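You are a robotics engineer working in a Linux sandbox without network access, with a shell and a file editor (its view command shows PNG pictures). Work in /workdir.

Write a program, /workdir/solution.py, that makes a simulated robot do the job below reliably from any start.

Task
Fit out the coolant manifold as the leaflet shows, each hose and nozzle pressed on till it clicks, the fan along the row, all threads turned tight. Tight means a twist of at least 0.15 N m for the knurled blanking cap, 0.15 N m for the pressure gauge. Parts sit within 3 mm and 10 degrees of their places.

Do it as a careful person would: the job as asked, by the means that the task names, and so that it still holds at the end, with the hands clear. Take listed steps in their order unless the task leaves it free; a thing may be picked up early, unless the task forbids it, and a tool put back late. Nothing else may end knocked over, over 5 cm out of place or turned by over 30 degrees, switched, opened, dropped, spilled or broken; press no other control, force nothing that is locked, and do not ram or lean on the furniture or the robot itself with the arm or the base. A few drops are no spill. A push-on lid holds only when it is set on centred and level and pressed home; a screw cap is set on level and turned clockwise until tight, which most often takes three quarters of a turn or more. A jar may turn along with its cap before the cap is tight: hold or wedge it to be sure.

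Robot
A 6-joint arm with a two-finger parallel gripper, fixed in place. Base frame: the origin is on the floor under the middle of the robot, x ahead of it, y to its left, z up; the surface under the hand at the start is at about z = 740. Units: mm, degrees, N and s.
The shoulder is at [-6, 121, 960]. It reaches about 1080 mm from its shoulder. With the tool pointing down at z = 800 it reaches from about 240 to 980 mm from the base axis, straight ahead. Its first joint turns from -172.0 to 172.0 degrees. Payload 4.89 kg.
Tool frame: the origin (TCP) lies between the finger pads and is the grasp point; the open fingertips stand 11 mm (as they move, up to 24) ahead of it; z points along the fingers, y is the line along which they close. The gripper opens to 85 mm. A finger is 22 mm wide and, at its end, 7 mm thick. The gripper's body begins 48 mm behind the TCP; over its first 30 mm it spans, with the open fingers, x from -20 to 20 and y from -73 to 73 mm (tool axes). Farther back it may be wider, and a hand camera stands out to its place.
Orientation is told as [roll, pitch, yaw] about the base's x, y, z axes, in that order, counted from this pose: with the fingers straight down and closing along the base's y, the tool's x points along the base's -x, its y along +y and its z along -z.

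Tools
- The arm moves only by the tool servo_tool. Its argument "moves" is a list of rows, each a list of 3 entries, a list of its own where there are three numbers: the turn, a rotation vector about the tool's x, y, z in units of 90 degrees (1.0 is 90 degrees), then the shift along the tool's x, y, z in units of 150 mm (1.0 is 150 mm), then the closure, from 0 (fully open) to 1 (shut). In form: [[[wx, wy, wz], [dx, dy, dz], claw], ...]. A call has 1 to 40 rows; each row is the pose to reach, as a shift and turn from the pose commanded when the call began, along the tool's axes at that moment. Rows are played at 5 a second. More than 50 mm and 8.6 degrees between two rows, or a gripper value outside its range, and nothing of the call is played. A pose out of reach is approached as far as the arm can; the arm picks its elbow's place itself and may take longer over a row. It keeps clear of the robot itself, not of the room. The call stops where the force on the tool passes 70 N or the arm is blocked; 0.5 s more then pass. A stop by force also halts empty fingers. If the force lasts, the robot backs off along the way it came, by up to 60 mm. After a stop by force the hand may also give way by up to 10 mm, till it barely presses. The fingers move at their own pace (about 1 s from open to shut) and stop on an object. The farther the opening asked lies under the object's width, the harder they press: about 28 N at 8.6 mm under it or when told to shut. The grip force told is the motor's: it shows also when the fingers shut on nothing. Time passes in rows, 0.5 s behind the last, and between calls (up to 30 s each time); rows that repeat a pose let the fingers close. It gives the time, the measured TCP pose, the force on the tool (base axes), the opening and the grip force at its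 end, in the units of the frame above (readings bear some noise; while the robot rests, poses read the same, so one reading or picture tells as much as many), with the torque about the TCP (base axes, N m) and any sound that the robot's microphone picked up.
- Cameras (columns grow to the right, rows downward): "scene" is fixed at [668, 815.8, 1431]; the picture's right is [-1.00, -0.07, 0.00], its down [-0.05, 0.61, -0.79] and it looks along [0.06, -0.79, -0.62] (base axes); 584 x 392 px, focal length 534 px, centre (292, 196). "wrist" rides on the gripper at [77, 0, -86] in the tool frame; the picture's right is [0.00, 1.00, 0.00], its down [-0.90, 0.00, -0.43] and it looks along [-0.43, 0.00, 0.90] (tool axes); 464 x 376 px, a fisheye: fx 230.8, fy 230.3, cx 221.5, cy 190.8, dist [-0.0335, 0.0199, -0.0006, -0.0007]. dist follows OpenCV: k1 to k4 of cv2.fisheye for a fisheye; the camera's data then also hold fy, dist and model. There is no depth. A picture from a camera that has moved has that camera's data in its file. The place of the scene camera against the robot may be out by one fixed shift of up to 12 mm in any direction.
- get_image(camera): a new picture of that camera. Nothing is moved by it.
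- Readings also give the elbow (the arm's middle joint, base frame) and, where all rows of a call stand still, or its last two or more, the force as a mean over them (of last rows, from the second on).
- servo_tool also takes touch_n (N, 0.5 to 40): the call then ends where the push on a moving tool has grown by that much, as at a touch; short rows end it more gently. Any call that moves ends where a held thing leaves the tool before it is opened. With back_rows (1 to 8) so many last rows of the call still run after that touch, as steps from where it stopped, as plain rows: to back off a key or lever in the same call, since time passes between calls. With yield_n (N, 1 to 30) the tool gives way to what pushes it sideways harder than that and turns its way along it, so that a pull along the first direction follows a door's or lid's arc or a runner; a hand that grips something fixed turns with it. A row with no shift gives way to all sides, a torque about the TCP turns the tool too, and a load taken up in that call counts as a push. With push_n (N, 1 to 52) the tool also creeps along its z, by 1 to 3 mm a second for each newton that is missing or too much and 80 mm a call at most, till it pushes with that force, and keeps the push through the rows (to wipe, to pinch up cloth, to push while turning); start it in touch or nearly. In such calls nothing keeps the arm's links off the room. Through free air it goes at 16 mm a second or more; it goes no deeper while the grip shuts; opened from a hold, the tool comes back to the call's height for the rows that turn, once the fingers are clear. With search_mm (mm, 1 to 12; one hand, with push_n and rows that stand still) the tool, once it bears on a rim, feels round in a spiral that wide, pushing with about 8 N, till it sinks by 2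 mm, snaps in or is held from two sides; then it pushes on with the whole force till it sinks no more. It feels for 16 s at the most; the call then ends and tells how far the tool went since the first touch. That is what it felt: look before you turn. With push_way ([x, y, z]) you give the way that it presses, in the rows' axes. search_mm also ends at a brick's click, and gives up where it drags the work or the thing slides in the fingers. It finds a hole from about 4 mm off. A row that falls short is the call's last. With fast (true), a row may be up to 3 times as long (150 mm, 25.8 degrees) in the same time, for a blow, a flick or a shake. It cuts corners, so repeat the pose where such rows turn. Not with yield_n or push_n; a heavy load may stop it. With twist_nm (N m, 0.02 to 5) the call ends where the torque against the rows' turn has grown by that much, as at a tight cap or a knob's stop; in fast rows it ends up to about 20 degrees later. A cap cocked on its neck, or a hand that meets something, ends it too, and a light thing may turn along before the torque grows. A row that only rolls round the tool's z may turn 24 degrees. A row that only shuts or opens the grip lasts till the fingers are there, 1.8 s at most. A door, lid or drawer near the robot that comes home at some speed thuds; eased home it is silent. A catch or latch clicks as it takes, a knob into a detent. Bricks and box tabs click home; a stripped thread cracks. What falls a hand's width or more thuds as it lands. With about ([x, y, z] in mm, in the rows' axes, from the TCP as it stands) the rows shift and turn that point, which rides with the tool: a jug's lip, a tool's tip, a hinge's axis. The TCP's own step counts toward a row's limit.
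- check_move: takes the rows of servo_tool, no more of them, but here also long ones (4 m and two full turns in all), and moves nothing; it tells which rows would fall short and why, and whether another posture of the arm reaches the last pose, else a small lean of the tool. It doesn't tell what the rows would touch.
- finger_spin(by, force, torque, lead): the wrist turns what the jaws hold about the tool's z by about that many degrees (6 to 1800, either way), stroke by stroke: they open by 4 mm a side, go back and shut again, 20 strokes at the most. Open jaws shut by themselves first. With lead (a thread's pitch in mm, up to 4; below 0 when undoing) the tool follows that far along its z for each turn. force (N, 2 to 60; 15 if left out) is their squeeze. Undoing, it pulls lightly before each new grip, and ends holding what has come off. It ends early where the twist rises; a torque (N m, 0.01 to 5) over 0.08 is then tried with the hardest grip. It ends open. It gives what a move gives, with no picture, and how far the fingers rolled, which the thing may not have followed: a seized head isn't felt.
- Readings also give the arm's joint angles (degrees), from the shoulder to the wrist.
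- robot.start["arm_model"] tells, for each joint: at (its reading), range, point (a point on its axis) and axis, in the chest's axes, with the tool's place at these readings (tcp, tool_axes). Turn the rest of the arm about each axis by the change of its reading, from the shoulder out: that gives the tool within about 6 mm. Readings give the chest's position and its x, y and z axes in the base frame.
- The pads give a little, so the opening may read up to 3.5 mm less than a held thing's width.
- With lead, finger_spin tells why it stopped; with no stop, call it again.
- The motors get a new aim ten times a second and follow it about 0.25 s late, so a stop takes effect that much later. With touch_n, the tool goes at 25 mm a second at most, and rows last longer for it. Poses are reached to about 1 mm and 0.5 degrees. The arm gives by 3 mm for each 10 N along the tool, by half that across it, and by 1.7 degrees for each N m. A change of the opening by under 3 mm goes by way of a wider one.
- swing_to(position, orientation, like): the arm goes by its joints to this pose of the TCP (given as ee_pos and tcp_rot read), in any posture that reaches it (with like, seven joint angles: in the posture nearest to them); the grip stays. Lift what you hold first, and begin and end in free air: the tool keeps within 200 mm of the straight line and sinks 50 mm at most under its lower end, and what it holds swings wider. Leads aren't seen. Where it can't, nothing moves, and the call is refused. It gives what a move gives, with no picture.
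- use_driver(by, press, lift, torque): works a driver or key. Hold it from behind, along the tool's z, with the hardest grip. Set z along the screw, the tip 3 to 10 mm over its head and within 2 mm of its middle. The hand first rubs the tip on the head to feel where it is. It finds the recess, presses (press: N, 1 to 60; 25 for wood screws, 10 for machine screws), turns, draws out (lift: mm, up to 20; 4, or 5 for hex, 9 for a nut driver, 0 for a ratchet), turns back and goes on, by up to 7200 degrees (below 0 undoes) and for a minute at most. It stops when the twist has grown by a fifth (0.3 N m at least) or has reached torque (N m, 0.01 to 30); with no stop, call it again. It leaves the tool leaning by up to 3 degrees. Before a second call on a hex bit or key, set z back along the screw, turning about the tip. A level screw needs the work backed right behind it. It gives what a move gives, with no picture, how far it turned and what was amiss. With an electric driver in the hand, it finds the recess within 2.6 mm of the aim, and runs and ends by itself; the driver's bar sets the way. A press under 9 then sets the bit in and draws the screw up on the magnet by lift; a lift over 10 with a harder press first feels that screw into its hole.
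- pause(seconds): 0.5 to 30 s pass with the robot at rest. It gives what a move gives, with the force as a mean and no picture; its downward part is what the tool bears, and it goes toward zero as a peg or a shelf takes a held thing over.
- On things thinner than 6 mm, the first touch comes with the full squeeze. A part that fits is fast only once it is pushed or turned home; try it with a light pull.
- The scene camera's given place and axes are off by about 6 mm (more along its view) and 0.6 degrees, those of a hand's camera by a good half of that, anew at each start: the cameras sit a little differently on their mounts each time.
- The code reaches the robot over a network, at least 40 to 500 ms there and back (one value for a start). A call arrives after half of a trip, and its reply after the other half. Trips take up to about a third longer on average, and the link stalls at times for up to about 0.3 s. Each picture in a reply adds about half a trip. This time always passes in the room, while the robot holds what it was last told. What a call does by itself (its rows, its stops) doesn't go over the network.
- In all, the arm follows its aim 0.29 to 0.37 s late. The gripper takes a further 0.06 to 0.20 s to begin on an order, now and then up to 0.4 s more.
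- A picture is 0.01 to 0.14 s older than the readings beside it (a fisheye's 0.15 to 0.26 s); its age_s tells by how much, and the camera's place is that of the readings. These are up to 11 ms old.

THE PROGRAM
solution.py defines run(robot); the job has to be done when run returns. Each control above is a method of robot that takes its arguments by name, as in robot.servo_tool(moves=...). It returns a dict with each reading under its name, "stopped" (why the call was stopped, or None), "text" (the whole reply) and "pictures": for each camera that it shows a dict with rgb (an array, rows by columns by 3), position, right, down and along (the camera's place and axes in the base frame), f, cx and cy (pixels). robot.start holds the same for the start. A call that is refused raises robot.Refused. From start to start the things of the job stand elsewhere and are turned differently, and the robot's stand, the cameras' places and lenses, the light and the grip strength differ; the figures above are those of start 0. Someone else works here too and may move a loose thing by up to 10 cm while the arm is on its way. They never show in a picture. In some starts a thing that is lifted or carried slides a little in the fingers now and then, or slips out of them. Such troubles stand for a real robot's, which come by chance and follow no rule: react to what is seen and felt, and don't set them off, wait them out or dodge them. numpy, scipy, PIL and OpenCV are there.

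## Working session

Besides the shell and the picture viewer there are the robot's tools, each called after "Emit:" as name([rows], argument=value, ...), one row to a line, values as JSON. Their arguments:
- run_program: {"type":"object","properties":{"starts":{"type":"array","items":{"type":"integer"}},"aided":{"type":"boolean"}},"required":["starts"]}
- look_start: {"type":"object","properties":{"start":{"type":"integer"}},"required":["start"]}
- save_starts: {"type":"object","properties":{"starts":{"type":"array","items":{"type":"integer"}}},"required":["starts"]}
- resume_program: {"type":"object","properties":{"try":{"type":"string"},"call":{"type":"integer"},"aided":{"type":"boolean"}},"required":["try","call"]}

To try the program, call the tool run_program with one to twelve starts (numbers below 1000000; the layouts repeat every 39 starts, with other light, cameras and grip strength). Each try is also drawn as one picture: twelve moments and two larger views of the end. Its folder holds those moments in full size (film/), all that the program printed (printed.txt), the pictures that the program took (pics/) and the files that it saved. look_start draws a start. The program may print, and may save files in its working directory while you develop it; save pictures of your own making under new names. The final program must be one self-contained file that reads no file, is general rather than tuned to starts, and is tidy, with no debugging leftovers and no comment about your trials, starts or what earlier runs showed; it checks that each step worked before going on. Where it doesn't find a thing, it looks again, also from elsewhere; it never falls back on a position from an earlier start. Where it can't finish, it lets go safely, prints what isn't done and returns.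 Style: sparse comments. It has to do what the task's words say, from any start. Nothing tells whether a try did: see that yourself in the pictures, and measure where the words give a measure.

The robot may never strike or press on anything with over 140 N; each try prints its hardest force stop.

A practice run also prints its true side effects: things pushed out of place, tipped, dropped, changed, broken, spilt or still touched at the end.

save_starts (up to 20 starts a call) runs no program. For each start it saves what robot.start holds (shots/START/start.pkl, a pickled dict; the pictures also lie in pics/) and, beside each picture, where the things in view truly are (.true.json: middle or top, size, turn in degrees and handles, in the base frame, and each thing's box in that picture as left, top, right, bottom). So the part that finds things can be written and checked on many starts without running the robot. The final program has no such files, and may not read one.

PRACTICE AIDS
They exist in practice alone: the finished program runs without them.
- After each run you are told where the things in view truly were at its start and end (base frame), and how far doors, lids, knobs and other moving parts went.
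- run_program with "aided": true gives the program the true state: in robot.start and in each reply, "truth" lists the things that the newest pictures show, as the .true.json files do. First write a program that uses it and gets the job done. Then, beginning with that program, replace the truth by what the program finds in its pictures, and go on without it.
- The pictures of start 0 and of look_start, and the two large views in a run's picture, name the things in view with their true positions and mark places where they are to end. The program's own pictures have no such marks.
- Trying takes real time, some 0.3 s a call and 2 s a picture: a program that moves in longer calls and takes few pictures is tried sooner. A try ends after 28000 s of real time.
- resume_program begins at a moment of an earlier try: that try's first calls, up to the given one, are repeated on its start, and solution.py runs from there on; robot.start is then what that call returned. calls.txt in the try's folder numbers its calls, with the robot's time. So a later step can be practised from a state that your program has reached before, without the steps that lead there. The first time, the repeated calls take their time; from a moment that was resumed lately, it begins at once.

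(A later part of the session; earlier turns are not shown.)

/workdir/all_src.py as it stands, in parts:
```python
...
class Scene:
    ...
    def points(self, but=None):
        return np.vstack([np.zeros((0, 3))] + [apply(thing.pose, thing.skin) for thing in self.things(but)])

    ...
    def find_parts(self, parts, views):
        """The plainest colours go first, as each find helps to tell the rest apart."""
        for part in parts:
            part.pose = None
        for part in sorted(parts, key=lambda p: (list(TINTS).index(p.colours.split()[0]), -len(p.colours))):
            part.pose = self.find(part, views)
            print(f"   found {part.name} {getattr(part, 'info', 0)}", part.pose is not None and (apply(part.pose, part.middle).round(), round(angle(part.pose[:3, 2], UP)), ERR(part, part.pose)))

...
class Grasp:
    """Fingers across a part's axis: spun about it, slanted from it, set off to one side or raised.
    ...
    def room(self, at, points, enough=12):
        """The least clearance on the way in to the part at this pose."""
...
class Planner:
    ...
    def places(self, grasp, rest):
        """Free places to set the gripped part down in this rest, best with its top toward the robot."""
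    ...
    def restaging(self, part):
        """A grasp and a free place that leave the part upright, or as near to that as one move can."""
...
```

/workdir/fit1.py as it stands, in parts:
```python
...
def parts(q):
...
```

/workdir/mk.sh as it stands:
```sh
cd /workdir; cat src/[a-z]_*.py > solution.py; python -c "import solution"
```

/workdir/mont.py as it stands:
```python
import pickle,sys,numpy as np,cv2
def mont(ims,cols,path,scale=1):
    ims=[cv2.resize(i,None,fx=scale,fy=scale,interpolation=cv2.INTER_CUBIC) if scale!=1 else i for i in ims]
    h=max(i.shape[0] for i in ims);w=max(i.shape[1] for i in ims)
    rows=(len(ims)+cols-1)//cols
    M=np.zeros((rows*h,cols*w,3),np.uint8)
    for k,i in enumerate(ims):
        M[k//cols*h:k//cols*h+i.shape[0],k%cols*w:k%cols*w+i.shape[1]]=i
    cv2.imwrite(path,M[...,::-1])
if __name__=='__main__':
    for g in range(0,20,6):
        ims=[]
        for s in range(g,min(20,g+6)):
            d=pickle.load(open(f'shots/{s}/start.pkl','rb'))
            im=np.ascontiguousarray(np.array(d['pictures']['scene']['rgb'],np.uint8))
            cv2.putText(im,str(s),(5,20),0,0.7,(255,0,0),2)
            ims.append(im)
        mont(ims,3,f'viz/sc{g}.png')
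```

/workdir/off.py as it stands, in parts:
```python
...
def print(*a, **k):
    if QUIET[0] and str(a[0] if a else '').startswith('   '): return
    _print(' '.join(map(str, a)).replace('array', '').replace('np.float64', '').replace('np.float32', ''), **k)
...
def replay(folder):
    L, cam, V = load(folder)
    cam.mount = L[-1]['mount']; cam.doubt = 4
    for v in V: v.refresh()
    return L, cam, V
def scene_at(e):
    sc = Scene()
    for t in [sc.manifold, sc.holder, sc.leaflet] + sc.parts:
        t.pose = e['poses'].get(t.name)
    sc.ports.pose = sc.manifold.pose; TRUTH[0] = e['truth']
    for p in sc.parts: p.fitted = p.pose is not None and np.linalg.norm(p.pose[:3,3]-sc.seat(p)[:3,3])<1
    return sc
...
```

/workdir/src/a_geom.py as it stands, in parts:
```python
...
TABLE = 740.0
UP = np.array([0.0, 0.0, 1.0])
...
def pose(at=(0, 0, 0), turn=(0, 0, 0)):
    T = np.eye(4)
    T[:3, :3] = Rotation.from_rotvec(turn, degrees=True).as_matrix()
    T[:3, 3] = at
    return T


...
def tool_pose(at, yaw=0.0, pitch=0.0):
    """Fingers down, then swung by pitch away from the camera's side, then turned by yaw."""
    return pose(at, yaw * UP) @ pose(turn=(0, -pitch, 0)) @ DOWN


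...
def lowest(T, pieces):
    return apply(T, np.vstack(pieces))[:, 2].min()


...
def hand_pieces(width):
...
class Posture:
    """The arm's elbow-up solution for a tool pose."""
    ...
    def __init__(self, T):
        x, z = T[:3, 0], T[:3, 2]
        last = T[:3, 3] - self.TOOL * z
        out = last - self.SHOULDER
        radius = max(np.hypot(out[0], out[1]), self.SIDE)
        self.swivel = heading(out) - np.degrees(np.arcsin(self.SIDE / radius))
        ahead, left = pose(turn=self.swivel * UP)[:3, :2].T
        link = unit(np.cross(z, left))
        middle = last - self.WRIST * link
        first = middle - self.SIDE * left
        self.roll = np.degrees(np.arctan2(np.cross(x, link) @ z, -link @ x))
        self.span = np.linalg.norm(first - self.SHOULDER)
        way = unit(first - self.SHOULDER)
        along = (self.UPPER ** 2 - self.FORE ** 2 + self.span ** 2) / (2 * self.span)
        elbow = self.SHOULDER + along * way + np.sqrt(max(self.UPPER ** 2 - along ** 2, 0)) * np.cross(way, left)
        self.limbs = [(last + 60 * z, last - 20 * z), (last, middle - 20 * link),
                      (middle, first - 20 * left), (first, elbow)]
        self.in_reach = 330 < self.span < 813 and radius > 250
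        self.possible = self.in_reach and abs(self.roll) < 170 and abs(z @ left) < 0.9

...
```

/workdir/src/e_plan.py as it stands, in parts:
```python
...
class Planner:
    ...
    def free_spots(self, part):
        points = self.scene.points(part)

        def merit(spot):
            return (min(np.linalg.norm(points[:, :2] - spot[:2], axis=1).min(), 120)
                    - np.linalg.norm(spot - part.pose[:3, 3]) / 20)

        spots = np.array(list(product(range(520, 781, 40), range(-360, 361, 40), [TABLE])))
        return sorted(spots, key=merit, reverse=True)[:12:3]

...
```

```bash
cd /workdir; cat src/d_scene.py; cat off.py; cat t2.py; cat t3.py
```

```text
class Scene:
    """What stands where on the table."""

    def __init__(self):
        self.manifold, self.ports = make_manifold(), make_ports()
        self.holder, self.leaflet, self.parts = make_holder(), make_leaflet(), make_parts()

    def things(self, but=None):
        everything = [self.manifold, self.ports, self.holder, self.leaflet, *self.parts]
        return [thing for thing in everything if thing.pose is not None and thing is not but]

    def loose(self, but=None):
        return [part for part in self.parts if part in self.things(but) and not part.fitted]

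    def points(self, but=None):
        return np.vstack([np.zeros((0, 3))] + [apply(thing.pose, thing.skin) for thing in self.things(but)])

    def seat(self, part):
        return self.manifold.pose @ part.seat

    def gain(self, view, thing):
        """From -1 to 1, how much each pixel speaks for the thing, given the others."""
        likeness = view.likeness(thing.colours)
        known, covered = np.zeros_like(likeness), np.zeros(likeness.shape, bool)
        for other in self.things(thing):
            mask = view.mask(other.placed(), 2)
            known[mask] = np.maximum(known, view.likeness(other.colours))[mask]
            covered |= mask
        if view.change is not None:
            likeness, known = likeness * np.maximum(view.change, 1 - known), 0
        return np.where(covered, likeness * (1.3 - known) - 0.3, 2 * likeness - 1) * view.free

    def find_manifold(self, views):
        def ports(x, y):
            on_port = np.any([np.hypot(x - px, y - py) < 11 for px, py in STUDS + NIPPLES], axis=0)
            return on_port, rectangle(51, 109)(x, y)[0] & ~on_port

        body = Plan.of(views, [1 - view.likeness("table") for view in views], TABLE + BLOCK_HEIGHT)
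        brass = Plan.of(views, [view.likeness("brass") for view in views], TABLE + SEAT_HEIGHT)
        score, T = Plan.best([(body, rectangle(51, 109)), (brass, ports)], 140, range(-180, 180, 4))
        self.manifold.pose = self.ports.pose = T if score > 0.9 else None

    def measure_manifold(self, views, camera, fine):
        """Fits the manifold's place and the camera's mount together; returns the share that fits."""
        shapes = [[block(51, 109, BLOCK_HEIGHT, BLOCK_HEIGHT)]] + [port_pieces(p) for p in STUDS + NIPPLES if fine]
        slack, reaches = ([5, 5, 0, 0, 0, 3], (4, 2, 2)) if fine else ([30, 30, 0, 0, 0, 10], (12, 8, 4, 2))
        T, fit = align(views, lambda view: shapes, self.manifold.pose, slack, reaches, camera)
        self.manifold.pose = self.ports.pose = T
        return fit

    def find_furniture(self, views):
        def foot_of_card(x, y):
            beside = (abs(x - 5) < 15) & (abs(abs(y) - 245) < 20)
            return (abs(x - 15) < 15) & (abs(y) < 205), (abs(x + 15) < 12) & (abs(y) < 205) | beside

        self.holder.pose = self.leaflet.pose = None
        pale = [view.likeness("white grey") * ~view.mask(self.manifold.placed(), 2) for view in views]
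        score, T = Plan.best([(Plan.of(views, pale, TABLE), foot_of_card)], 270, range(-46, 47, 2))
        self.leaflet.pose = T if score > 0.4 else None
        plan = Plan.of(views, [np.maximum(self.gain(view, self.holder), 0) for view in views], TABLE + PLATE_HEIGHT)
        score, T = Plan.best([(plan, rectangle(55, 55))], 100, range(0, 90, 4))
        if score > 0.4:
            face = [[block(55, 55, PLATE_HEIGHT, PLATE_HEIGHT)]]
            self.holder.pose, _ = align(views, lambda view: face, T, [6, 6, 0, 0, 0, 5], (4, 2))

    def bears(self, spot):
        """Whether a thing can rest with its foot at this spot."""
        for thing in (self.manifold, self.holder):
            if thing.pose is not None:
                beyond = abs(apply(np.linalg.inv(thing.pose), spot)) - thing.pieces[0].max(0)
                if beyond[:2].max() < 0:
                    return abs(beyond[2]) < 1
        return spot[2] == TABLE

    def guesses(self, part, view, gain):
        """Resting poses that put the part on the likeliest patches of a view."""
        patches = cv2.morphologyEx((gain > 0.2).astype(np.uint8), cv2.MORPH_CLOSE, np.ones((3, 3)))
        _, labels, stats, _ = cv2.connectedComponentsWithStats(patches)
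        origin, ranked = view.pose[:3, 3], []
        for label in np.flatnonzero(stats[1:, 4] >= 20) + 1:
            rays = view.camera.rays[labels == label] @ view.pose[:3, :3].T
            spots = origin + rays * ((TABLE + 12 - origin[2]) / np.minimum(rays[:, 2:], -0.1))
            spot = spots.mean(0)
            size = len(rays) * (np.linalg.norm(spot - origin) / view.camera.focal[0]) ** 2
            misfit = abs(np.log(size / part.shadow))
            if misfit < 1.6 and Plan.covers(spot):
                ranked.append((misfit, spot, heading(np.linalg.eigh(np.cov(spots[:, :2].T))[1][:, 1])))
        for _, spot, course in sorted(ranked, key=lambda patch: patch[0])[:5]:
            rests = [(0, [0] if part.round else range(0, 180, 30)),
                     (part.lying_tilt, course + np.arange(0, 360, 180 if part.height > 50 else 45)),
                     (180, [0] if part.height < 35 else [])]
            for (tilt, turns), level in product(rests, (TABLE, TABLE + PLATE_HEIGHT, TABLE + BLOCK_HEIGHT)):
                rest = part.rest(tilt)
                z = level + apply(rest, part.middle)[2]
                x, y, _ = origin + (spot - origin) * (z - origin[2]) / (spot[2] - origin[2])
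                if self.bears(np.array([x, y, level])):
                    yield from (pose((x, y, level), turn * UP) @ rest for turn in turns)

    def find(self, part, views):
        """Looks for the part in the views; returns its pose or None."""
        match, guesses = Match(self, part, views), {}
        for view, gain in zip(views, match.gains):
            for T in self.guesses(part, view, gain):
                guesses.setdefault((*np.round(T[:3, 3] / 6), *np.round(T[:3, :3].ravel() * 2)), T)
        ranked = sorted(guesses.values(), key=match.total, reverse=True)
        found = []
        for low, high, count, favour in ((0.9, 2, 2, 1.15), (-0.9, 0.9, 4, 1), (-2, -0.9, 1, 1)):
            for T in [T for T in ranked if low < T[2, 2] < high][:count]:
                T, fit = match.settle(match.climb(T, ON_LEVEL), ON_LEVEL)
                found.append((match.total(T) * (0.5 + fit) * favour, T, fit))
        found.sort(key=lambda f: -f[0])
        for _, T, _ in found[:3] if len(views) > 1 else []:
            T, fit = match.settle(match.climb(match.climb(T, FREE), FREE), FREE)
            if lowest(T, part.pieces) > TABLE - 3:
                found.append((match.total(T) * (0.5 + fit) * 0.88, T, fit))
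        for _, T, fit in sorted(found, key=lambda f: -f[0]):
            _, agreement, seen = match.rate(T)
            part.info = (round(match.total(T)), round(float(agreement), 2), round(float(seen), 2), round(float(fit), 2), len(guesses))
            if agreement > 0.25 and seen > 0.25 and fit > 0.45:
                return match.right_way_up(T)
        return None

    def find_parts(self, parts, views):
        """The plainest colours go first, as each find helps to tell the rest apart."""
        for part in parts:
            part.pose = None
        for part in sorted(parts, key=lambda p: (list(TINTS).index(p.colours.split()[0]), -len(p.colours))):
            part.pose = self.find(part, views)
            print(f"   found {part.name} {getattr(part, 'info', 0)}", part.pose is not None and (apply(part.pose, part.middle).round(), round(angle(part.pose[:3, 2], UP)), ERR(part, part.pose)))

    def missing(self, views):
        """The loose parts whose places show plainly without them."""
        rated = [(part, *Match(self, part, views).rate(part.pose)) for part in self.loose()]
        return [part for part, total, agreement, seen in rated if total < -20 and agreement < -0.2 and seen > 0.5]


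ON_LEVEL, FREE = np.array([8, 8, 0, 0, 0, 25]), np.array([8, 8, 8, 25, 25, 25])


class Match:
    """Weighs poses of one part against some views."""

    def __init__(self, scene, part, views):
        self.part, self.views = part, views
        self.gains = [scene.gain(view, part) for view in views]

    def rate(self, T):
        """The summed gain over the silhouettes, the share of it that agrees, and the share seen."""
        inside, spill = [], 0
        for view, gain in zip(self.views, self.gains):
            mask = view.mask(self.part.placed(T))
            x, y, width, height = cv2.boundingRect(mask.astype(np.uint8))
            window = np.s_[max(y - 5, 0):y + height + 5, max(x - 5, 0):x + width + 5]
            mask, gain = mask[window], gain[window]
            inside.append(gain[grown(mask, -1)])
            spill += np.maximum(gain[grown(mask, 4) & ~grown(mask, 1)], 0).sum()
        inside = np.concatenate(inside)
        total, weight = inside.sum() - 0.7 * spill, np.abs(inside).sum()
        return total, total / (weight + 15), weight / (len(inside) + 1)

    def total(self, T):
        return self.rate(T)[0]

    def climb(self, T, slack):
        """Tries steps each way about the part's middle and keeps those that gain."""
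        best = self.total(T)
        for scale, step, sign in product((0.75, 0.35), np.diag(slack)[slack > 0], (1, -1)):
            about = pose(apply(T, self.part.middle))
            trial = about @ pose(sign * scale * step[:3], sign * scale * step[3:]) @ between(about, T)
            best, T = max((best, T), (self.total(trial), trial), key=lambda pair: pair[0])
        return T

    def settle(self, T, slack, reaches=(4, 2.5, 2), axes=np.eye(4)):
        """Shifts and turns the part about its middle till its outline fits; returns pose and fit."""
        frame = pose(apply(T, self.part.middle), turn_of(axes))
        rest = between(frame, T)

        def shapes(view):
            return [[apply(rest, piece) for piece in self.part.contour(T, view.pose[:3, 3])]]

        frame, fit = align(self.views, shapes, frame, slack, reaches)
        return frame @ rest, fit

    def right_way_up(self, T):
        """A cap's outline is the same either way up; its bore shows as a dark middle."""
        def bore(T):
            contrasts = []
            for view in self.views:
                ring, disc = (apply(T, rings(radii, 12)) for radii in ([(8.5, 0), (9.5, 0)], [(3, 0), (4.8, 0)]))
                if angle(-T[:3, 2], view.pose[:3, 3] - T[:3, 3]) < 72 and view.sees(disc).all():
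                    light = [sample(view.tint[..., 0], view.project(points)[None]).mean() for points in (ring, disc)]
                    contrasts.append(light[0] - light[1])
            print('      bore', np.round(contrasts, 2))
            return np.mean(contrasts) if contrasts else 0.1

        if "cap" not in self.part.name:
            return T
        return max(T, T @ pose(2 * self.part.middle, (0, 180, 0)), key=bore)


import pickle, sys, time, glob
SRC = [f for f in sorted(glob.glob('/workdir/src/[a-y]_*.py'))]
exec(compile(''.join(open(f).read() for f in SRC), 'all_src.py', 'exec'))
open('/workdir/all_src.py','w').write(''.join(open(f).read() for f in SRC))
from mont import mont
def tool_of(e):
    T = pose(e['ee_pos']); T[:3,:3] = Rotation.from_euler('xyz', e['tcp_rot'], degrees=True).as_matrix(); return T @ DOWN
def load(folder):
    L = pickle.load(open(folder + '/log.pkl', 'rb'))
    for e in L: e['pic']['rgb'] = cv2.imdecode(e['pic']['rgb'], 1)
    cam = Camera(L[0]['pic'], tool_of(L[0]))
    V = [View(cam, e['pic'], tool_of(e), e['gripper_width']) for e in L]
    return L, cam, V
def draw(v, shapes, k=2, col=(255,0,0), im=None):
    if im is None: im = cv2.resize(v.rgb.astype(np.uint8), None, fx=k, fy=k, interpolation=cv2.INTER_CUBIC)
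    for pieces in shapes:
        p, n = v.outline(pieces)
        for q in v.project(p):
            cv2.circle(im, tuple(np.round((q + .5) * k - .5).astype(int).tolist()), 0, col, -1)
    return im
NAMES = {'pressure gauge':0,'five-link hose':3,'three-link hose':4,'four-link hose':5,'two-link hose':6,'fan nozzle':7,'wide nozzle':8,'bell nozzle':9,'fine nozzle':10}
TAG=['']; TRUTH=[[]]
def ERR(part, T):
    m = apply(T, part.middle)
    c = [t for t in TRUTH[0] or [] if t['name'] == part.name or ('cap' in part.name and 'cap' in t['name'])]
    t = min(c, key=lambda t: np.linalg.norm(m - t['centre'])) if c else None
    return t and ((m - t['centre']).round(1), t['tilt'])
_print = print
QUIET=[True]
def print(*a, **k):
    if QUIET[0] and str(a[0] if a else '').startswith('   '): return
    _print(' '.join(map(str, a)).replace('array', '').replace('np.float64', '').replace('np.float32', ''), **k)
def calibrated(folder):
    L, cam, V = load(folder)
    sc = Scene(); sc.find_manifold(V[1:2]); calibrated.score = 0
    sc.measure_manifold(V[1:6], cam, False)
    cam.doubt = 4
    for v in V: v.refresh()
    sc.measure_manifold(V[1:9], cam, True)
    return L, cam, V, sc.manifold.pose
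def all_truth(L):
    out = []
    for e in L:
        for t in e['truth'] or []:
            if not any(o['name']==t['name'] and np.linalg.norm(np.subtract(o['centre'],t['centre']))<5 for o in out): out.append(t)
    return out
def replay(folder):
    L, cam, V = load(folder)
    cam.mount = L[-1]['mount']; cam.doubt = 4
    for v in V: v.refresh()
    return L, cam, V
def scene_at(e):
    sc = Scene()
    for t in [sc.manifold, sc.holder, sc.leaflet] + sc.parts:
        t.pose = e['poses'].get(t.name)
    sc.ports.pose = sc.manifold.pose; TRUTH[0] = e['truth']
    for p in sc.parts: p.fitted = p.pose is not None and np.linalg.norm(p.pose[:3,3]-sc.seat(p)[:3,3])<1
    return sc
def crop(v, at, size=80, k=3, shapes=()):
    im = draw(v, shapes, k); c = (v.project(np.array(at, float)) + .5) * k
    return cv2.getRectSubPix(im, (size*k, size*k), tuple(np.clip(c,0,2000).tolist()))
from off import *
QUIET[0]=False
for f,k,idx in (('runs/012_start0',0,(27,28,29)),('runs/012_start1',1,(18,19,20)),('runs/012_start0',0,(21,22,23))):
    L,cam,V=replay(f)
    sc=scene_at(L[idx[0]]); t=time.time()
    sc.find_parts([sc.parts[k]],[V[i] for i in idx]); p=sc.parts[k]; print(time.time()-t)
    for n in range(3):
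        if p.pose is None or p.pose[2,2]>.99: break
        t=time.time(); r=Planner(sc).restaging(p)
        if r is None: print('no plan'); break
        g,pl=r; print(g.slant,g.width,g.room(p.pose,sc.points(p)),tilt(p.pose@g.tool),tilt(pl@g.tool),pl[:3,3].round(),angle(pl[:3,2],UP),time.time()-t); p.pose=pl
from off import *
for f in sorted(glob.glob(sys.argv[1])):
    L, cam, V, M = calibrated(f)
    sc = Scene(); sc.manifold.pose = sc.ports.pose = M; sc.find_furniture(V[1:6]); sc.find_parts(sc.parts, V[1:6])
    pl = Planner(sc); out=[]; t=time.time()
    for p in sc.parts:
        g = pl.grasp_from_above(p, np.zeros((0,3)))
        if g is None:
            r = pl.restaging(p)
            if r is None: out.append(p.name+' NO PLAN'); continue
            g, place = r
            out.append(f'[{p.name} slant {g.slant} room {g.room(p.pose, sc.points(p)):.0f} up {place[2,2]:.0f}]')
            hold=np.linalg.inv(g.tool)
            try: pl.route(shifted(p.pose@g.tool,18*UP), shifted(place@g.tool,28*UP), 24, p, hold)
            except Trouble: out.append('NO ROUTE')
            p.pose = place
    for p in sc.parts:
        g = pl.grasp_from_above(p)
        if g is None:
            r = pl.restaging(p)
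            if r: out.append(f'({p.name} slant {r[0].slant} w {r[0].width} room {r[0].room(p.pose, sc.points(p)):.0f} up {r[1][2,2]:.0f})'); p.pose=r[1]; g = pl.grasp_from_above(p)
        if g is None: out.append(p.name+' BLOCKED'); p.pose = sc.seat(p); p.fitted=True; continue
        s = pl.seating(g)
        try: c = pl.route(shifted(p.pose@g.tool,18*UP), shifted(s@g.tool,38*UP), 24, p, np.linalg.inv(g.tool))
        except Trouble: out.append('NO ROUTE')
        out.append(f"{g.room(p.pose, sc.points(p)):.0f}" + ('via' if len(c)>4 else ''))
        p.pose = s; p.fitted=True
    print(f[-7:], f'{time.time()-t:.0f}s', ' '.join(out))
```

View /workdir/start0/pics/000_scene.png

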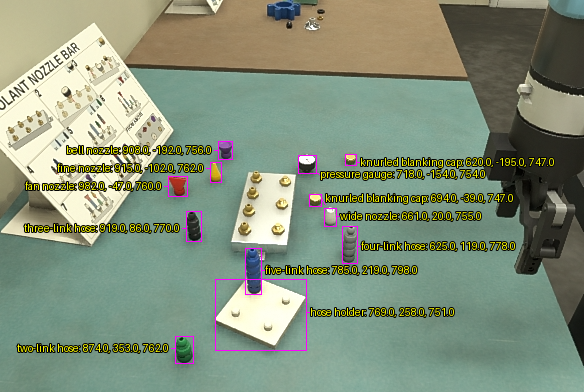

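```bash
cd /workdir; cat > t4.py <<'E'
from off import *
L,cam,V=replay('runs/012_start1')
sc=scene_at(L[18])
for k in (0,1,3,6,7,8,9,10):
    p=sc.parts[k]; keep=p.pose
    p.pose=pose((600,-100,TABLE),(0,0,30))@p.rest(p.lying_tilt)
    pts=np.zeros((0,3))
    print(p.name,p.lying_tilt)
    for slant in (35,45,55):
      for sign in (1,-1):
        for spin in (0,180):
            rest=p.rest(0,-spin)
            ends=[at @ pose(turn=spin * UP) @ tool_pose((0, 0, 0), 0, sign * slant) for at in (p.pose, rest)]
            if max(map(tilt,ends))>57: continue
            g=Grasp(p,spin,sign*slant,0,0,[p.pose,rest])
            pl=pose((600,0,TABLE))@rest
            print('  ',slant,sign,spin,np.round(list(map(tilt,ends))),g.width,[round(lowest(at@g.tool,hand_pieces(g.opening)[10:])-TABLE) for at in (p.pose,pl)], g.room(p.pose,pts), [ (round(g.room(pose((600,0,TABLE),(0,0,t))@rest,pts),0)) for t in range(0,360,60)])
    p.pose=keep
E
python t4.py
```

```text
pressure gauge 90
   35 1 0 [55. 35.] 40 [28, 50] 12 [-inf, 12, 12, -inf, 12, 12]
   35 -1 180 [55. 35.] 40 [2, 68] 1.7999999999999545 [12, 12, 12, -inf, 12, 12]
   45 1 0 [45. 45.] 40 [46, 27] 12 [-inf, 12, 12, -inf, 12, 12]
   45 -1 180 [45. 45.] 40 [22, 52] 12 [12, 12, 12, -inf, 12, 12]
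   55 1 0 [35. 55.] 40 [62, 5] 12 [-inf, (5.0), (5.0), -inf, (5.0), (5.0)]
   55 -1 180 [35. 55.] 40 [44, 34] 12 [12, 12, 12, -inf, 12, 12]
left blanking cap 90
   35 1 0 [55. 35.] 24 [26, 42] 12 [-inf, 12, 12, -inf, 12, 12]
   35 -1 180 [55. 35.] 24 [2, 60] 1.7999999999999545 [12, 12, 12, -inf, 12, 12]
   45 1 0 [45. 45.] 24 [44, 20] 12 [-inf, 12, 12, -inf, 12, 12]
   45 -1 180 [45. 45.] 24 [20, 44] 12 [12, 12, 12, -inf, 12, 12]
   55 1 0 [35. 55.] 24 [60, 2] 12 [-inf, (2.0), (2.0), -inf, (2.0), (2.0)]
   55 -1 180 [35. 55.] 24 [42, 26] 12 [12, 12, 12, -inf, 12, 12]
five-link hose 90
   35 1 0 [55. 35.] 23 [26, 70] 12 [-inf, 12, 12, -inf, 12, 12]
   35 -1 180 [55. 35.] 23 [2, 88] 1.7999999999999545 [12, 12, 12, -inf, 12, 12]
   45 1 0 [45. 45.] 23 [44, 48] 12 [-inf, 12, 12, -inf, 12, 12]
   45 -1 180 [45. 45.] 23 [20, 72] 12 [12, 12, 12, -inf, 12, 12]
   55 1 0 [35. 55.] 23 [60, 25] 12 [-inf, 12, 12, -inf, 12, 12]
   55 -1 180 [35. 55.] 23 [42, 53] 12 [-inf, 12, 12, -inf, 12, 12]
two-link hose 90
   35 1 0 [55. 35.] 23 [26, 43] 12 [-inf, 12, 12, -inf, 12, 12]
   35 -1 180 [55. 35.] 23 [2, 62] 1.7999999999999545 [12, 12, 12, -inf, 12, 12]
   45 1 0 [45. 45.] 23 [44, 21] 12 [-inf, 12, 12, -inf, 12, 12]
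   45 -1 180 [45. 45.] 23 [20, 45] 12 [12, 12, 12, -inf, 12, 12]
   55 1 0 [35. 55.] 23 [60, 2] 12 [-inf, (2.0), (2.0), -inf, (2.0), (2.0)]
   55 -1 180 [35. 55.] 23 [42, 27] 12 [12, 12, 12, -inf, 12, 12]
fan nozzle 106
   55 1 0 [51. 55.] 34 [30, 2] 12 [-inf, (2.0), (2.0), -inf, (2.0), (2.0)]
   55 -1 180 [51. 55.] 34 [5, 25] 4.705407615225909 [12, 12, 12, -inf, 12, 12]
wide nozzle 100
   45 1 0 [55. 45.] 24 [25, 20] 12 [-inf, 12, 12, -inf, 12, 12]
   45 -1 180 [55. 45.] 24 [1, 44] 1.2633287591715998 [12, 12, 12, -inf, 12, 12]
   55 1 0 [45. 55.] 24 [43, 2] 12 [-inf, (2.0), (2.0), -inf, (2.0), (2.0)]
   55 -1 180 [45. 55.] 24 [19, 26] 12 [12, 12, 12, -inf, 12, 12]
bell nozzle 82
   35 1 0 [47. 35.] 32 [40, 54] 12 [-inf, 12, 12, -inf, 12, 12]
   35 -1 180 [47. 35.] 32 [15, 73] 12 [12, 12, 12, -inf, 12, 12]
   45 1 0 [37. 45.] 32 [57, 32] 12 [-inf, 12, 12, -inf, 12, 12]
   45 -1 180 [37. 45.] 32 [37, 56] 12 [12, 12, 12, -inf, 12, 12]
   55 1 0 [27. 55.] 32 [65, 9] 12 [-inf, (9.0), (9.0), -inf, (9.0), (9.0)]
   55 -1 180 [27. 55.] 32 [58, 38] 12 [12, 12, 12, -inf, 12, 12]
fine nozzle 104
   55 1 0 [49. 55.] 23 [35, 2] 12 [-inf, (2.0), (2.0), -inf, (2.0), (2.0)]
   55 -1 180 [49. 55.] 23 [10, 26] 9.961663467209405 [12, 12, 12, -inf, 12, 12]
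```

```bash
cd /workdir; cat > t4.py <<'E'
from off import *
L,cam,V=replay('runs/012_start1')
sc=scene_at(L[18]); sc.find_parts([sc.parts[1]],[V[i] for i in (18,19,20)]); p=sc.parts[1]
P=Planner(sc)
g,pl=P.restaging(p); p.pose=pl; print(pl.round(2))
pts=sc.points(p)
for spin, slant, sign in product(range(0, 360, 15), (35,45,55), (1, -1)):
    rest = p.rest(0, -spin)
    ends = [at @ pose(turn=spin * UP) @ tool_pose((0, 0, 0), 0, sign * slant) for at in (p.pose, rest)]
    if max(map(tilt,ends))>57 or abs(ends[0][2,1])>.2: continue
    g=Grasp(p,spin,sign*slant,0,0,[p.pose,rest])
    print(spin,slant,sign,g.room(p.pose,pts),len(list(P.places(g,rest))), Posture(p.pose@g.tool).roll)
E
python t4.py
```

```text
[[ 5.9000e-01  3.4000e-01 -7.3000e-01  5.6547e+02]
 [-6.3000e-01 -3.6000e-01 -6.8000e-01  2.4513e+02]
 [-5.0000e-01  8.7000e-01  0.0000e+00  7.5213e+02]
 [ 0.0000e+00  0.0000e+00  0.0000e+00  1.0000e+00]]
120 35 -1 -inf 55 -35.05165145216546
120 45 -1 -inf 50 -37.27891253681461
120 55 -1 -inf 48 -37.692970676613086
300 35 1 -inf 48 144.94834854783454
300 45 1 -inf 39 142.7210874631854
300 55 1 -inf 0 141.83739488433238
```

```bash
cd /workdir; sed -i 's/330 < self.span < 813 and radius > 250/270 < self.span < 813 and radius > 250/' src/a_geom.py; sed -i 's/product(range(520, 781, 40), range(-360, 361, 40), \[TABLE\])/product(range(560, 801, 40), range(-360, 361, 40), [TABLE])/' src/e_plan.py; python t2.py | grep -v '^  '; sh mk.sh
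```

```text
1.0841748714447021
135 39 6.878335952758789 45.00000000000001 45.00000000000001 [560. -94. 760.] 89.99999999999999 1.3006014823913574
-45 39 12 44.999999999999986 45.0 [560. -80. 740.] 0.0 0.6519613265991211
0.7651829719543457
135 24 12 45.0 45.00000000000001 [565. 245. 752.] 89.99999999999999 0.7368021011352539
-90 24 12 0.0 0.0 [567. 243. 752.] 89.99999999999999 0.3973379135131836
-90 24 12 0.0 0.0 [567. 243. 752.] 89.99999999999999 0.3410208225250244
1.0029699802398682
```

Emit:
run_program(starts=[0,1,5,7], aided=true)

```text
start 0: the program ran to its end; ended at 949 s after 316 calls; force stops 0; side effects: none; picture: runs/013_start0/film.png
truly, at the start (base frame, mm): three-link hose middle [919.0, 86.0, 770.0], turned -97.0 degrees; wide nozzle middle [661.0, 20.0, 755.0], turned -51.0 degrees; five-link hose middle [785.0, 219.0, 798.0], turned -112.0 degrees; fan nozzle middle [982.0, -47.0, 760.0], turned -7.0 degrees; two-link hose middle [874.0, 353.0, 762.0], turned 68.0 degrees; fine nozzle middle [915.0, -102.0, 762.0], turned -5.0 degrees; four-link hose middle [625.0, 119.0, 778.0], turned -140.0 degrees; bell nozzle middle [908.0, -192.0, 756.0], turned -160.0 degrees; knurled blanking cap middle [694.0, -39.0, 747.0], turned 149.0 degrees; knurled blanking cap middle [620.0, -195.0, 747.0], turned 155.0 degrees; pressure gauge middle [718.0, -154.0, 754.0], turned -107.0 degrees; hose holder middle [769.0, 258.0, 751.0], turned -112.0 degrees
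truly, at the end (base frame, mm): three-link hose middle [820.0, 91.0, 804.0], turned -88.0 degrees; wide nozzle middle [820.0, 91.0, 838.0], turned -10.0 degrees; five-link hose middle [820.0, 37.0, 820.0], turned -91.0 degrees; fan nozzle middle [820.0, 37.0, 874.0], turned 90.0 degrees; two-link hose middle [820.0, -17.0, 796.0], turned 75.0 degrees; fine nozzle middle [819.0, -17.0, 828.0], turned 50.0 degrees; four-link hose middle [820.0, -71.0, 812.0], turned -87.0 degrees; bell nozzle middle [820.0, -71.0, 855.0], turned -104.0 degrees; knurled blanking cap middle [758.0, 85.0, 782.0], turned -163.0 degrees; knurled blanking cap middle [758.0, -65.0, 782.0], turned -169.0 degrees; pressure gauge middle [758.0, 10.0, 789.0], turned -47.0 degrees; hose holder middle [769.0, 258.0, 751.0], turned -112.0 degrees; leaflet middle [1176.0, -89.0, 873.0], turned -97.0 degrees
restage fan nozzle tilt 0 slant 15 to 0 / not fitted: []
real 864 cpu 59 pics 108

start 1: the program ran to its end; ended at 1028 s after 313 calls; force stops 0; side effects: none; picture: runs/013_start1/film.png
truly, at the start (base frame, mm): three-link hose middle [699.0, 220.0, 770.0], turned -170.0 degrees; wide nozzle middle [537.0, -58.0, 755.0], turned 163.0 degrees; five-link hose middle [895.0, 295.0, 798.0], turned -58.0 degrees; fan nozzle middle [899.0, -218.0, 760.0], turned -17.0 degrees; two-link hose middle [584.0, 109.0, 762.0], turned -17.0 degrees; fine nozzle middle [884.0, 31.0, 762.0], turned 150.0 degrees; four-link hose middle [902.0, 149.0, 778.0], turned -8.0 degrees; bell nozzle middle [588.0, 30.0, 756.0], turned 44.0 degrees; knurled blanking cap middle [843.0, -148.0, 747.0], turned 69.0 degrees; knurled blanking cap middle [684.0, 38.0, 747.0], turned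 5.0 degrees; pressure gauge middle [916.0, -29.0, 754.0], turned -110.0 degrees
truly, at the end (base frame, mm): three-link hose middle [820.0, 141.0, 804.0], turned -177.0 degrees; wide nozzle middle [820.0, 141.0, 838.0], turned -160.0 degrees; five-link hose middle [820.0, 87.0, 820.0], turned -41.0 degrees; fan nozzle middle [820.0, 87.0, 874.0], turned 91.0 degrees; two-link hose middle [820.0, 33.0, 796.0], turned -2.0 degrees; fine nozzle middle [820.0, 33.0, 828.0], turned -128.0 degrees; four-link hose middle [820.0, -21.0, 812.0], turned 32.0 degrees; bell nozzle middle [820.0, -21.0, 855.0], turned 93.0 degrees; knurled blanking cap middle [758.0, -15.0, 782.0], turned 97.0 degrees; knurled blanking cap middle [758.0, 135.0, 782.0], turned 40.0 degrees; pressure gauge middle [758.0, 60.0, 789.0], turned -59.0 degrees; hose holder middle [854.0, 304.0, 751.0], turned -58.0 degrees; leaflet middle [1098.0, -13.0, 873.0], turned -93.0 degrees
the four-link hose left the fingers / not fitted: []
real 897 cpu 55 pics 107

start 5: the program ran to its end; ended at 949 s after 309 calls; force stops 0; side effects: none; picture: runs/013_start5/film.png
truly, at the start (base frame, mm): three-link hose middle [905.0, 120.0, 782.0], turned -137.0 degrees; wide nozzle middle [587.0, -98.0, 755.0], turned 44.0 degrees; five-link hose middle [931.0, 46.0, 798.0], turned -83.0 degrees; fan nozzle middle [926.0, -67.0, 760.0], turned -175.0 degrees; two-link hose middle [637.0, -77.0, 762.0], turned 45.0 degrees; fine nozzle middle [699.0, -92.0, 762.0], turned -145.0 degrees; four-link hose middle [732.0, 209.0, 778.0], turned -139.0 degrees; bell nozzle middle [941.0, -180.0, 756.0], turned -77.0 degrees; knurled blanking cap middle [954.0, -20.0, 747.0], turned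 -83.0 degrees; knurled blanking cap middle [760.0, -263.0, 747.0], turned -21.0 degrees; pressure gauge middle [632.0, 85.0, 754.0], turned 40.0 degrees
truly, at the end (base frame, mm): three-link hose middle [820.0, 41.0, 804.0], turned 153.0 degrees; wide nozzle middle [820.0, 41.0, 838.0], turned 95.0 degrees; five-link hose middle [820.0, -13.0, 820.0], turned -52.0 degrees; fan nozzle middle [820.0, -13.0, 874.0], turned -91.0 degrees; two-link hose middle [820.0, -67.0, 796.0], turned 65.0 degrees; fine nozzle middle [819.0, -67.0, 828.0], turned -61.0 degrees; four-link hose middle [820.0, -121.0, 812.0], turned -146.0 degrees; bell nozzle middle [819.0, -121.0, 855.0], turned -38.0 degrees; knurled blanking cap middle [758.0, 35.0, 782.0], turned -65.0 degrees; knurled blanking cap middle [758.0, -115.0, 782.0], turned 12.0 degrees; pressure gauge middle [758.0, -40.0, 789.0], turned 49.0 degrees; hose holder middle [897.0, 72.0, 751.0], turned -83.0 degrees; leaflet middle [1109.0, -167.0, 873.0], turned -94.0 degrees
something was moved: pressure gauge / not fitted: []
real 853 cpu 55 pics 107

start 7: the program ran to its end; ended at 1287 s after 427 calls; force stops 0; side effects: none; picture: runs/013_start7/film.png
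truly, at the start (base frame, mm): three-link hose middle [917.0, 82.0, 770.0], turned -10.0 degrees; wide nozzle middle [850.0, -237.0, 755.0], turned 89.0 degrees; five-link hose middle [832.0, 187.0, 798.0], turned -72.0 degrees; fan nozzle middle [838.0, -185.0, 760.0], turned -93.0 degrees; two-link hose middle [917.0, 153.0, 762.0], turned -45.0 degrees; fine nozzle middle [770.0, -223.0, 762.0], turned 110.0 degrees; four-link hose middle [850.0, 254.0, 778.0], turned 87.0 degrees; bell nozzle middle [863.0, -126.0, 756.0], turned -29.0 degrees; knurled blanking cap middle [692.0, -215.0, 747.0], turned -166.0 degrees; knurled blanking cap middle [608.0, -148.0, 747.0], turned -44.0 degrees; pressure gauge middle [657.0, 126.0, 754.0], turned -2.0 degrees
truly, at the end (base frame, mm): wide nozzle middle [820.0, 41.0, 838.0], turned 134.0 degrees; five-link hose middle [820.0, -13.0, 820.0], turned -56.0 degrees; fan nozzle middle [820.0, -12.0, 875.0], turned 90.0 degrees; two-link hose middle [820.0, -67.0, 796.0], turned -28.0 degrees; fine nozzle middle [820.0, -67.0, 828.0], turned 168.0 degrees; four-link hose middle [820.0, -121.0, 812.0], turned 100.0 degrees; bell nozzle middle [863.0, -126.0, 756.0], turned -29.0 degrees; knurled blanking cap middle [758.0, 35.0, 782.0], turned -119.0 degrees; knurled blanking cap middle [758.0, -115.0, 782.0], turned -25.0 degrees; pressure gauge middle [758.0, -40.0, 789.0], turned 21.0 degrees; hose holder middle [794.0, 206.0, 751.0], turned -72.0 degrees; leaflet middle [1108.0, -96.0, 873.0], turned -85.0 degrees
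the bell nozzle is not as it was / the bell nozzle is not as it was / the bell nozzle is not as it was / the bell nozzle is not as it was / the bell nozzle is not as it was / the bell nozzle is not as it was / the bell nozzle is not as it was / the bell nozzle is not as it was / the bell nozzle is not as it was / the bell nozzle is not as it was / the fine nozzle did not click / something was moved: fine nozzle / not fitted: ['bell nozzle']
real 1156 cpu 73 pics 154
```

```bash
cd /workdir; for s in 0 1 5 7; do echo "#### $s"; grep -E '^(==|the|some|restage)|in hand|inspect' runs/013_start$s/trace.txt | sed -E 's/   in hand (c|l|b)[a-z]* pic [0-9]+ /\1/; s/   inspect [a-z -]+ fit/INS/; s/[][()]//g; s/ +/ /g' | tr '\n' ' ' | sed 's/==/\n/g' | cut -c1-260; done
```

```text
#### 0
restage fan nozzle tilt 0 slant 15 to 0 c0.7, 0.4, 0. , 0 l 0.5, 0.5, -0.3, 0 b 1.1, -0.4, 0.2, 0 
 pressure gauge c0.7, 0.5, 0.5, 0 l0.9, 0.6, 0.6, 0 b 0.4, 0.7, -0.2, 0 INS 0.97 rate 2.7478e+02 7.8000e-01 1.0000e-01 off -1.2 0.1 -0.3 lean 2.0 seat err -0. , 0.2, -0.5, 0 
 left blanking cap c 0.5, 0.3, -0.5, 0 l 1.2, 0.2, -0.3, 0 b 0.6, 0.3, -0.2, 0 INS 0.65 rate -9.002e+01 -8.100e-01 9.000e-02 off -1.2 -0.3 1.7 lean 10.3 seat err 0.1, 0.2, -0.5, 0 
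 right blanking cap c 0.9, 0.7, -0.5, 0 l 0.7, 0.9, -0.1, 0 b0.2, 0.3, 0.1, 0 INS 0.80 rate 61.5 0.5 0.1 off -0. 1. 1.2 lean 2.3 seat err -0.2, 0.2, -0.5, 0 
 five-link hose c1. , 0.1, 0. , 0 l 0.8, 0.7, -0.6, 0 b 0.3, 0.4, -0.2, 0 INS 1.01 rate 2.54992e+03 9.80000e-01 9.50000e-01 off 0.2 -0.3 1.1 lean 0.4 seat err 0. , 0.1, 0. , 0 
 three-link hose c0.3, 0.7, 0. , 0 l0.1, 0.6, 0.2, 0 b 0.3, 1.5, -0.5, 0 INS 0.91 rate 300.45 0.47 0.39 off -0.5 -0.2 0.5 lean 0.3 seat err 0.1, 0.1, 0. , 0 
 four-link hose c-1.1, 0.4, 0. , 0 l-0.5, 0.4, -0.1, 0 b-1.2, -0.3, 0.1, 0 INS 0.78 rate 6.586e+02 8.500e-01 3.700e-01 off 0.2 0.3 -2. lean 0.5 seat err -0.2, 0.1, 0. , 0 
 two-link hose c0.1, 1. , 0. , 0 l 0.1, 1. , -0.2, 0 b 0. , 1. , -2.2, 0 INS 0.90 rate 766.17 0.79 0.77 off 0.3 -0.1 0.2 lean 1.0 seat err -0.1, 0.1, 0. , 0 
 fan nozzle c0.6, 0.2, 0. , 0 l 0.6, 0.2, -0.1, 0 b 0.1, 0.7, -0.1, 0 INS 0.97 rate 3.06287e+03 9.70000e-01 9.60000e-01 off -0. 0. 0.8 lean 0.7 seat err 0. , 0.1, 0. , 0 
 wide nozzle c0.2, 0.2, 0.5, 0 l0.2, 1. , 0.4, 0 b 0.2, 0.6, -0.1, 0 INS 0.82 rate 5.8379e+02 7.7000e-01 5.0000e-01 off -0.6 -0.2 0.7 lean 2.0 seat err 0.1, 0.1, -0.5, 0 
 bell nozzle c 0.6, 0.8, -0.5, 0 l-0.3, 0.9, -0.3, 0 b 0. , 1.2, -0.1, 0 INS 0.99 rate 2.77408e+03 9.80000e-01 8.40000e-01 off -0. -0.5 0.5 lean 1.6 seat err -0.2, 0.1, -0.5, 2 
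 fine nozzle c-0.6, 1.8, 0. , 0 l-0.9, 0.8, 0.3, 0 b-0.6, 0.8, -0.5, 0 INS 0.97 rate 8.2087e+02 8.1000e-01 7.8000e-01 off 0. -0. 0.7 lean 2.0 seat err 0.9, 0.1, 0. , 2 
#### 1

 pressure gauge c-0.1, 0.6, -0.5, 0 l-0. , 0.3, 0.2, 0 b-0.2, 0.5, -0.2, 0 INS 0.98 rate 1.9154e+02 7.4000e-01 8.0000e-02 off -0.7 0.2 -0. lean 1.6 seat err -0.2, 0. , -0.5, 0 
 left blanking cap c-0.4, 0.2, -0.5, 0 l-0.2, -0. , 0.1, 0 b-0.5, -0. , -0.1, 0 INS 0.70 rate -19.97 -0.52 0.02 off -0.2 -1.1 3.1 lean 5.5 seat err -0.2, 0. , -0.5, 0 
 right blanking cap c 0.2, 1. , -0.5, 0 l0. , 1.2, 0.2, 0 b-1. , 0.5, -0.2, 0 INS 0.83 rate 118.2 0.84 0.12 off 0.3 0.2 0.7 lean 1.6 seat err -0.2, 0. , -0.5, 0 
 five-link hose c-0.6, 0.6, 0. , 0 l-0.6, 0.8, 0.7, 0 b-0.5, 0.2, -0.1, 0 INS 0.96 rate 2.25688e+03 9.70000e-01 9.10000e-01 off 0.1 0. 0.8 lean 0.2 seat err -0.2, 0. , 0. , 0 
 three-link hose c-0.8, 0.7, 0. , 0 l-0.6, 0.5, -0.3, 0 b 0. , 1. , -0.6, 0 INS 0.93 rate 282. 0.46 0.39 off 0.1 -0.2 0.7 lean 0.1 seat err -0.2, 0. , 0. , 0 
 four-link hose c-0.4, -0.2, 0. , 0 l-1.2, -0.1, 0.4, 0 the four-link hose left the fingers c 0.5, -0.5, 0. , 0 l-0.1, -0.4, -0.2, 0 b0.7, 0.3, 0.3, 0 INS 0.88 rate 6.1914e+02 8.5000e-01 3.7000e-01 off -0.3 -0.7 0. lean 1.2 seat err -0.2, 0. , 0. , 0 
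 two-link hose c0.1, 0.7, 0. , 0 l 0.2, 0.7, -0.3, 0 b 0.1, 0.8, -0.4, 0 INS 0.93 rate 615.89 0.71 0.72 off 0.1 -0.2 0.8 lean 0.6 seat err -0.2, 0. , 0. , 0 
 fan nozzle c 0.1, -1. , 0. , 0 l 1.2, -0.6, 0.3, 0 b0.2, 0.8, 0.1, 0 INS 0.95 rate 2.65604e+03 9.60000e-01 9.20000e-01 off -0.3 -0. 0.4 lean 0.4 seat err -0.2, 0. , 0. , 0 
 wide nozzle c 0.4, 0.4, -0.5, 0 l0.7, 0.4, 0.5, 0 b 0.4, -0.1, -0.4, 0 INS 0.79 rate 5.2362e+02 8.0000e-01 4.4000e-01 off -0.9 0.3 0.8 lean 4.1 seat err -0.2, 0. , -0.5, 1 
 bell nozzle c-0.3, 1. , -0.5, 0 l-0.6, 1.3, 0.1, 0 b-0.8, 0.1, -0.4, 0 INS 0.98 rate 2.65053e+03 9.90000e-01 8.40000e-01 off 0.4 -0.4 0.7 lean 1.1 seat err -0.2, 0. , -0.5, 0 
 fine nozzle c0.7, 0.1, 0. , 0 l 0.4, 0.4, -0.5, 0 b-1. , 0. , 0.4, 0 INS 0.95 rate 595. 0.67 0.7 off -0. -0.1 0.2 lean 0.4 seat err -0.2, 0. , 0. , 1 
#### 5

 pressure gauge something was moved: pressure gauge c 0.3, 1.4, -0.5, 0 l-0.2, 1. , 0.4, 0 b-0.7, 0.9, -0.3, 0 INS 0.99 rate 1.7576e+02 7.3000e-01 7.0000e-02 off -0.9 0.5 -0.4 lean 2.1 seat err -0.2, -0. , -0.5, 0 
 left blanking cap c 0.9, 1. , -0.5, 0 l 0.9, 0.9, -0.5, 0 b-0.4, 0.8, -0.3, 0 INS 0.74 rate 60.77 0.69 0.07 off 0.2 -1. 2.2 lean 6.2 seat err -0.2, -0. , -0.5, 0 
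 right blanking cap c 0.9, 0.1, -0.5, 0 l0.7, 0.9, 0. , 0 b 0.5, 0.7, -0.3, 0 INS 0.85 rate 107.24 0.84 0.11 off 0. 0.4 0.1 lean 1.2 seat err -0.1, -0. , -0.5, 0 
 five-link hose c-0.3, 0.5, 0. , 0 l0.2, 0.5, 0.3, 0 b-0.7, 0.4, 0.4, 0 INS 0.94 rate 2.43662e+03 9.80000e-01 9.50000e-01 off 0.1 -0.1 1.6 lean 0.3 seat err -0.2, 0. , 0. , 0 
 three-link hose c-0.1, 1.5, 0. , 0 l-0.1, 1.1, 0.5, 0 b1.1, 1.1, 0.3, 0 INS 0.91 rate 262.91 0.47 0.35 off 0.2 0. 0.1 lean 0.2 seat err -0.2, 0. , 0. , 0 
 four-link hose c-1.2, 0.6, 0. , 0 l-0.8, 1.2, -0.3, 0 b-0.7, 0.3, -0.2, 0 INS 0.92 rate 6.4646e+02 8.8000e-01 3.6000e-01 off 0.2 -0. 0.1 lean 0.4 seat err -0.1, 0. , 0. , 0 
 two-link hose c0.9, 0.8, 0. , 0 l0.9, 0.8, 0. , 0 b-0.4, 1.1, -0.2, 0 INS 0.90 rate 8.3976e+02 8.4000e-01 8.1000e-01 off 0.1 -0.2 1.5 lean 0.6 seat err -0.2, 0. , 0. , 0 
 fan nozzle c0.8, 0.5, 0. , 0 l 1.2, 0.4, -0.2, 0 b-0. , 1.2, 0.2, 0 INS 0.93 rate 2.90251e+03 9.80000e-01 9.60000e-01 off 0. 0.3 1. lean 1.1 seat err -0.2, 0. , 0. , 1 
 wide nozzle c-0. , 0.1, -0.5, 0 l 0.1, 0.9, -0.2, 0 b-0.4, 0.6, -0.2, 0 INS 0.79 rate 41.89 0.22 0.12 off 0.6 -0.4 -0.1 lean 6.2 seat err -0.2, 0. , -0.5, 2 
 bell nozzle c0.3, 1.2, 0.5, 0 l-0.1, 0.9, 0.4, 0 b-0.4, 0.8, -0.3, 0 INS 1.00 rate 2.54562e+03 9.90000e-01 8.00000e-01 off 0.2 -0.1 1.5 lean 3.2 seat err 0.9, 0. , -0.5, 3 
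 fine nozzle c0.3, 0.2, 0. , 0 l0.5, 0.4, 0.4, 0 b0.1, 0.6, 0.4, 0 INS 0.93 rate 8.1381e+02 8.3000e-01 7.8000e-01 off -0. -0.2 1.1 lean 2.4 seat err 0.8, 0. , 0. , 2 
#### 7

 pressure gauge c 0.1, 0.9, -0.5, 0 l-0.3, 0.7, -0.6, 0 b-0.5, 0.8, -0. , 0 INS 0.99 rate 2.7117e+02 8.8000e-01 9.0000e-02 off -0.2 0.5 0.1 lean 1.1 seat err -0.2, 0.2, -0.5, 0 
 left blanking cap c 0.9, -0.9, -0.5, 0 l 0.8, -0.5, 0.3, 0 b0.6, 0.8, 0.4, 0 INS 0.72 rate -14.34 -0.23 0.04 off -1. -0.3 1.3 lean 6.7 seat err -0.2, 0.2, -0.5, 0 
 right blanking cap c 0.6, 1.4, -0.5, 0 l0.7, 0.9, 0.6, 0 b 0.1, 1.3, -0.4, 0 INS 0.85 rate 67.3 0.65 0.08 off 0.7 0.2 0.1 lean 2.5 seat err -0.2, 0.2, -0.5, 0 
 five-link hose c 1. , -0.3, 0. , 0 l0.7, 0.2, 0. , 0 b 0.2, 0.2, -0.5, 0 INS 0.95 rate 2.58224e+03 9.80000e-01 9.70000e-01 off 0.1 0.1 1.2 lean 0.2 seat err -0.2, 0.2, 0. , 0 
 three-link hose c 1.5, -0.4, 0. , 0 l 1.4, -0.1, 0.6, 0 b 1. , 0.5, -0.3, 0 INS 0.92 rate 337.06 0.53 0.4 off 0.1 0.1 0.8 lean 0.3 seat err -0.2, 0.2, 0. , 0 
 four-link hose c0. , 0.7, 0. , 0 l-0.1, 0.6, -0.2, 0 b-0.6, 0.9, 0.4, 0 INS 0.85 rate 6.4686e+02 8.2000e-01 3.8000e-01 off 0. 0.2 0.7 lean 0.1 seat err -0.2, 0.2, 0. , 0 
 two-link hose c0.4, 0.9, 0. , 0 l0. , 1.4, 0.1, 0 b 0.5, 0.9, -0.3, 0 INS 0.88 rate 666.81 0.74 0.72 off 0.3 0. 0.8 lean 0.5 seat err -0.2, 0.2, 0. , 0 
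 fan nozzle c-0.8, -1.1, 0. , 0 l-1.3, -1.1, -0.3, 0 b 0.3, 0.3, -0.3, 0 INS 0.96 rate 2.94945e+03 9.80000e-01 9.50000e-01 off -0.1 0.3 1.2 lean 3.1 seat err -0.2, -0.8, -1. , 3 
 wide nozzle c 0.3, -0.2, -0.5, 0 l0.1, 0.3, 0.4, 0 b-0.1, 0.3, -0.4, 0 INS 0.93 rate 6.0229e+02 7.6000e-01 5.2000e-01 off -0.3 -0.4 0.9 lean 2.9 seat err -0.2, 0.2, -0.5, 2 
 bell nozzle the bell nozzle is not as it was the bell nozzle is not as it was the bell nozzle is not as it was the bell nozzle is not as it was the bell nozzle is not as it was the bell nozzle is not as it was the bell nozzle is not as it was the bell nozzle 
 fine nozzle c1. , 0.2, 0. , 0 l 1.2, 0.4, -0.3, 0 b 0.7, 0.8, -0.2, 0 the fine nozzle did not click b 0.4, -0. , 0.3, 0 something was moved: fine nozzle c 0.4, -0.2, 0. , 0 l 0.5, -0.2, -0.5, 0 b0.1, 0.8, 0.2, 0 INS 0.97 rate 8.05e+02 8.10e-01 7.70e-01 off -0
```

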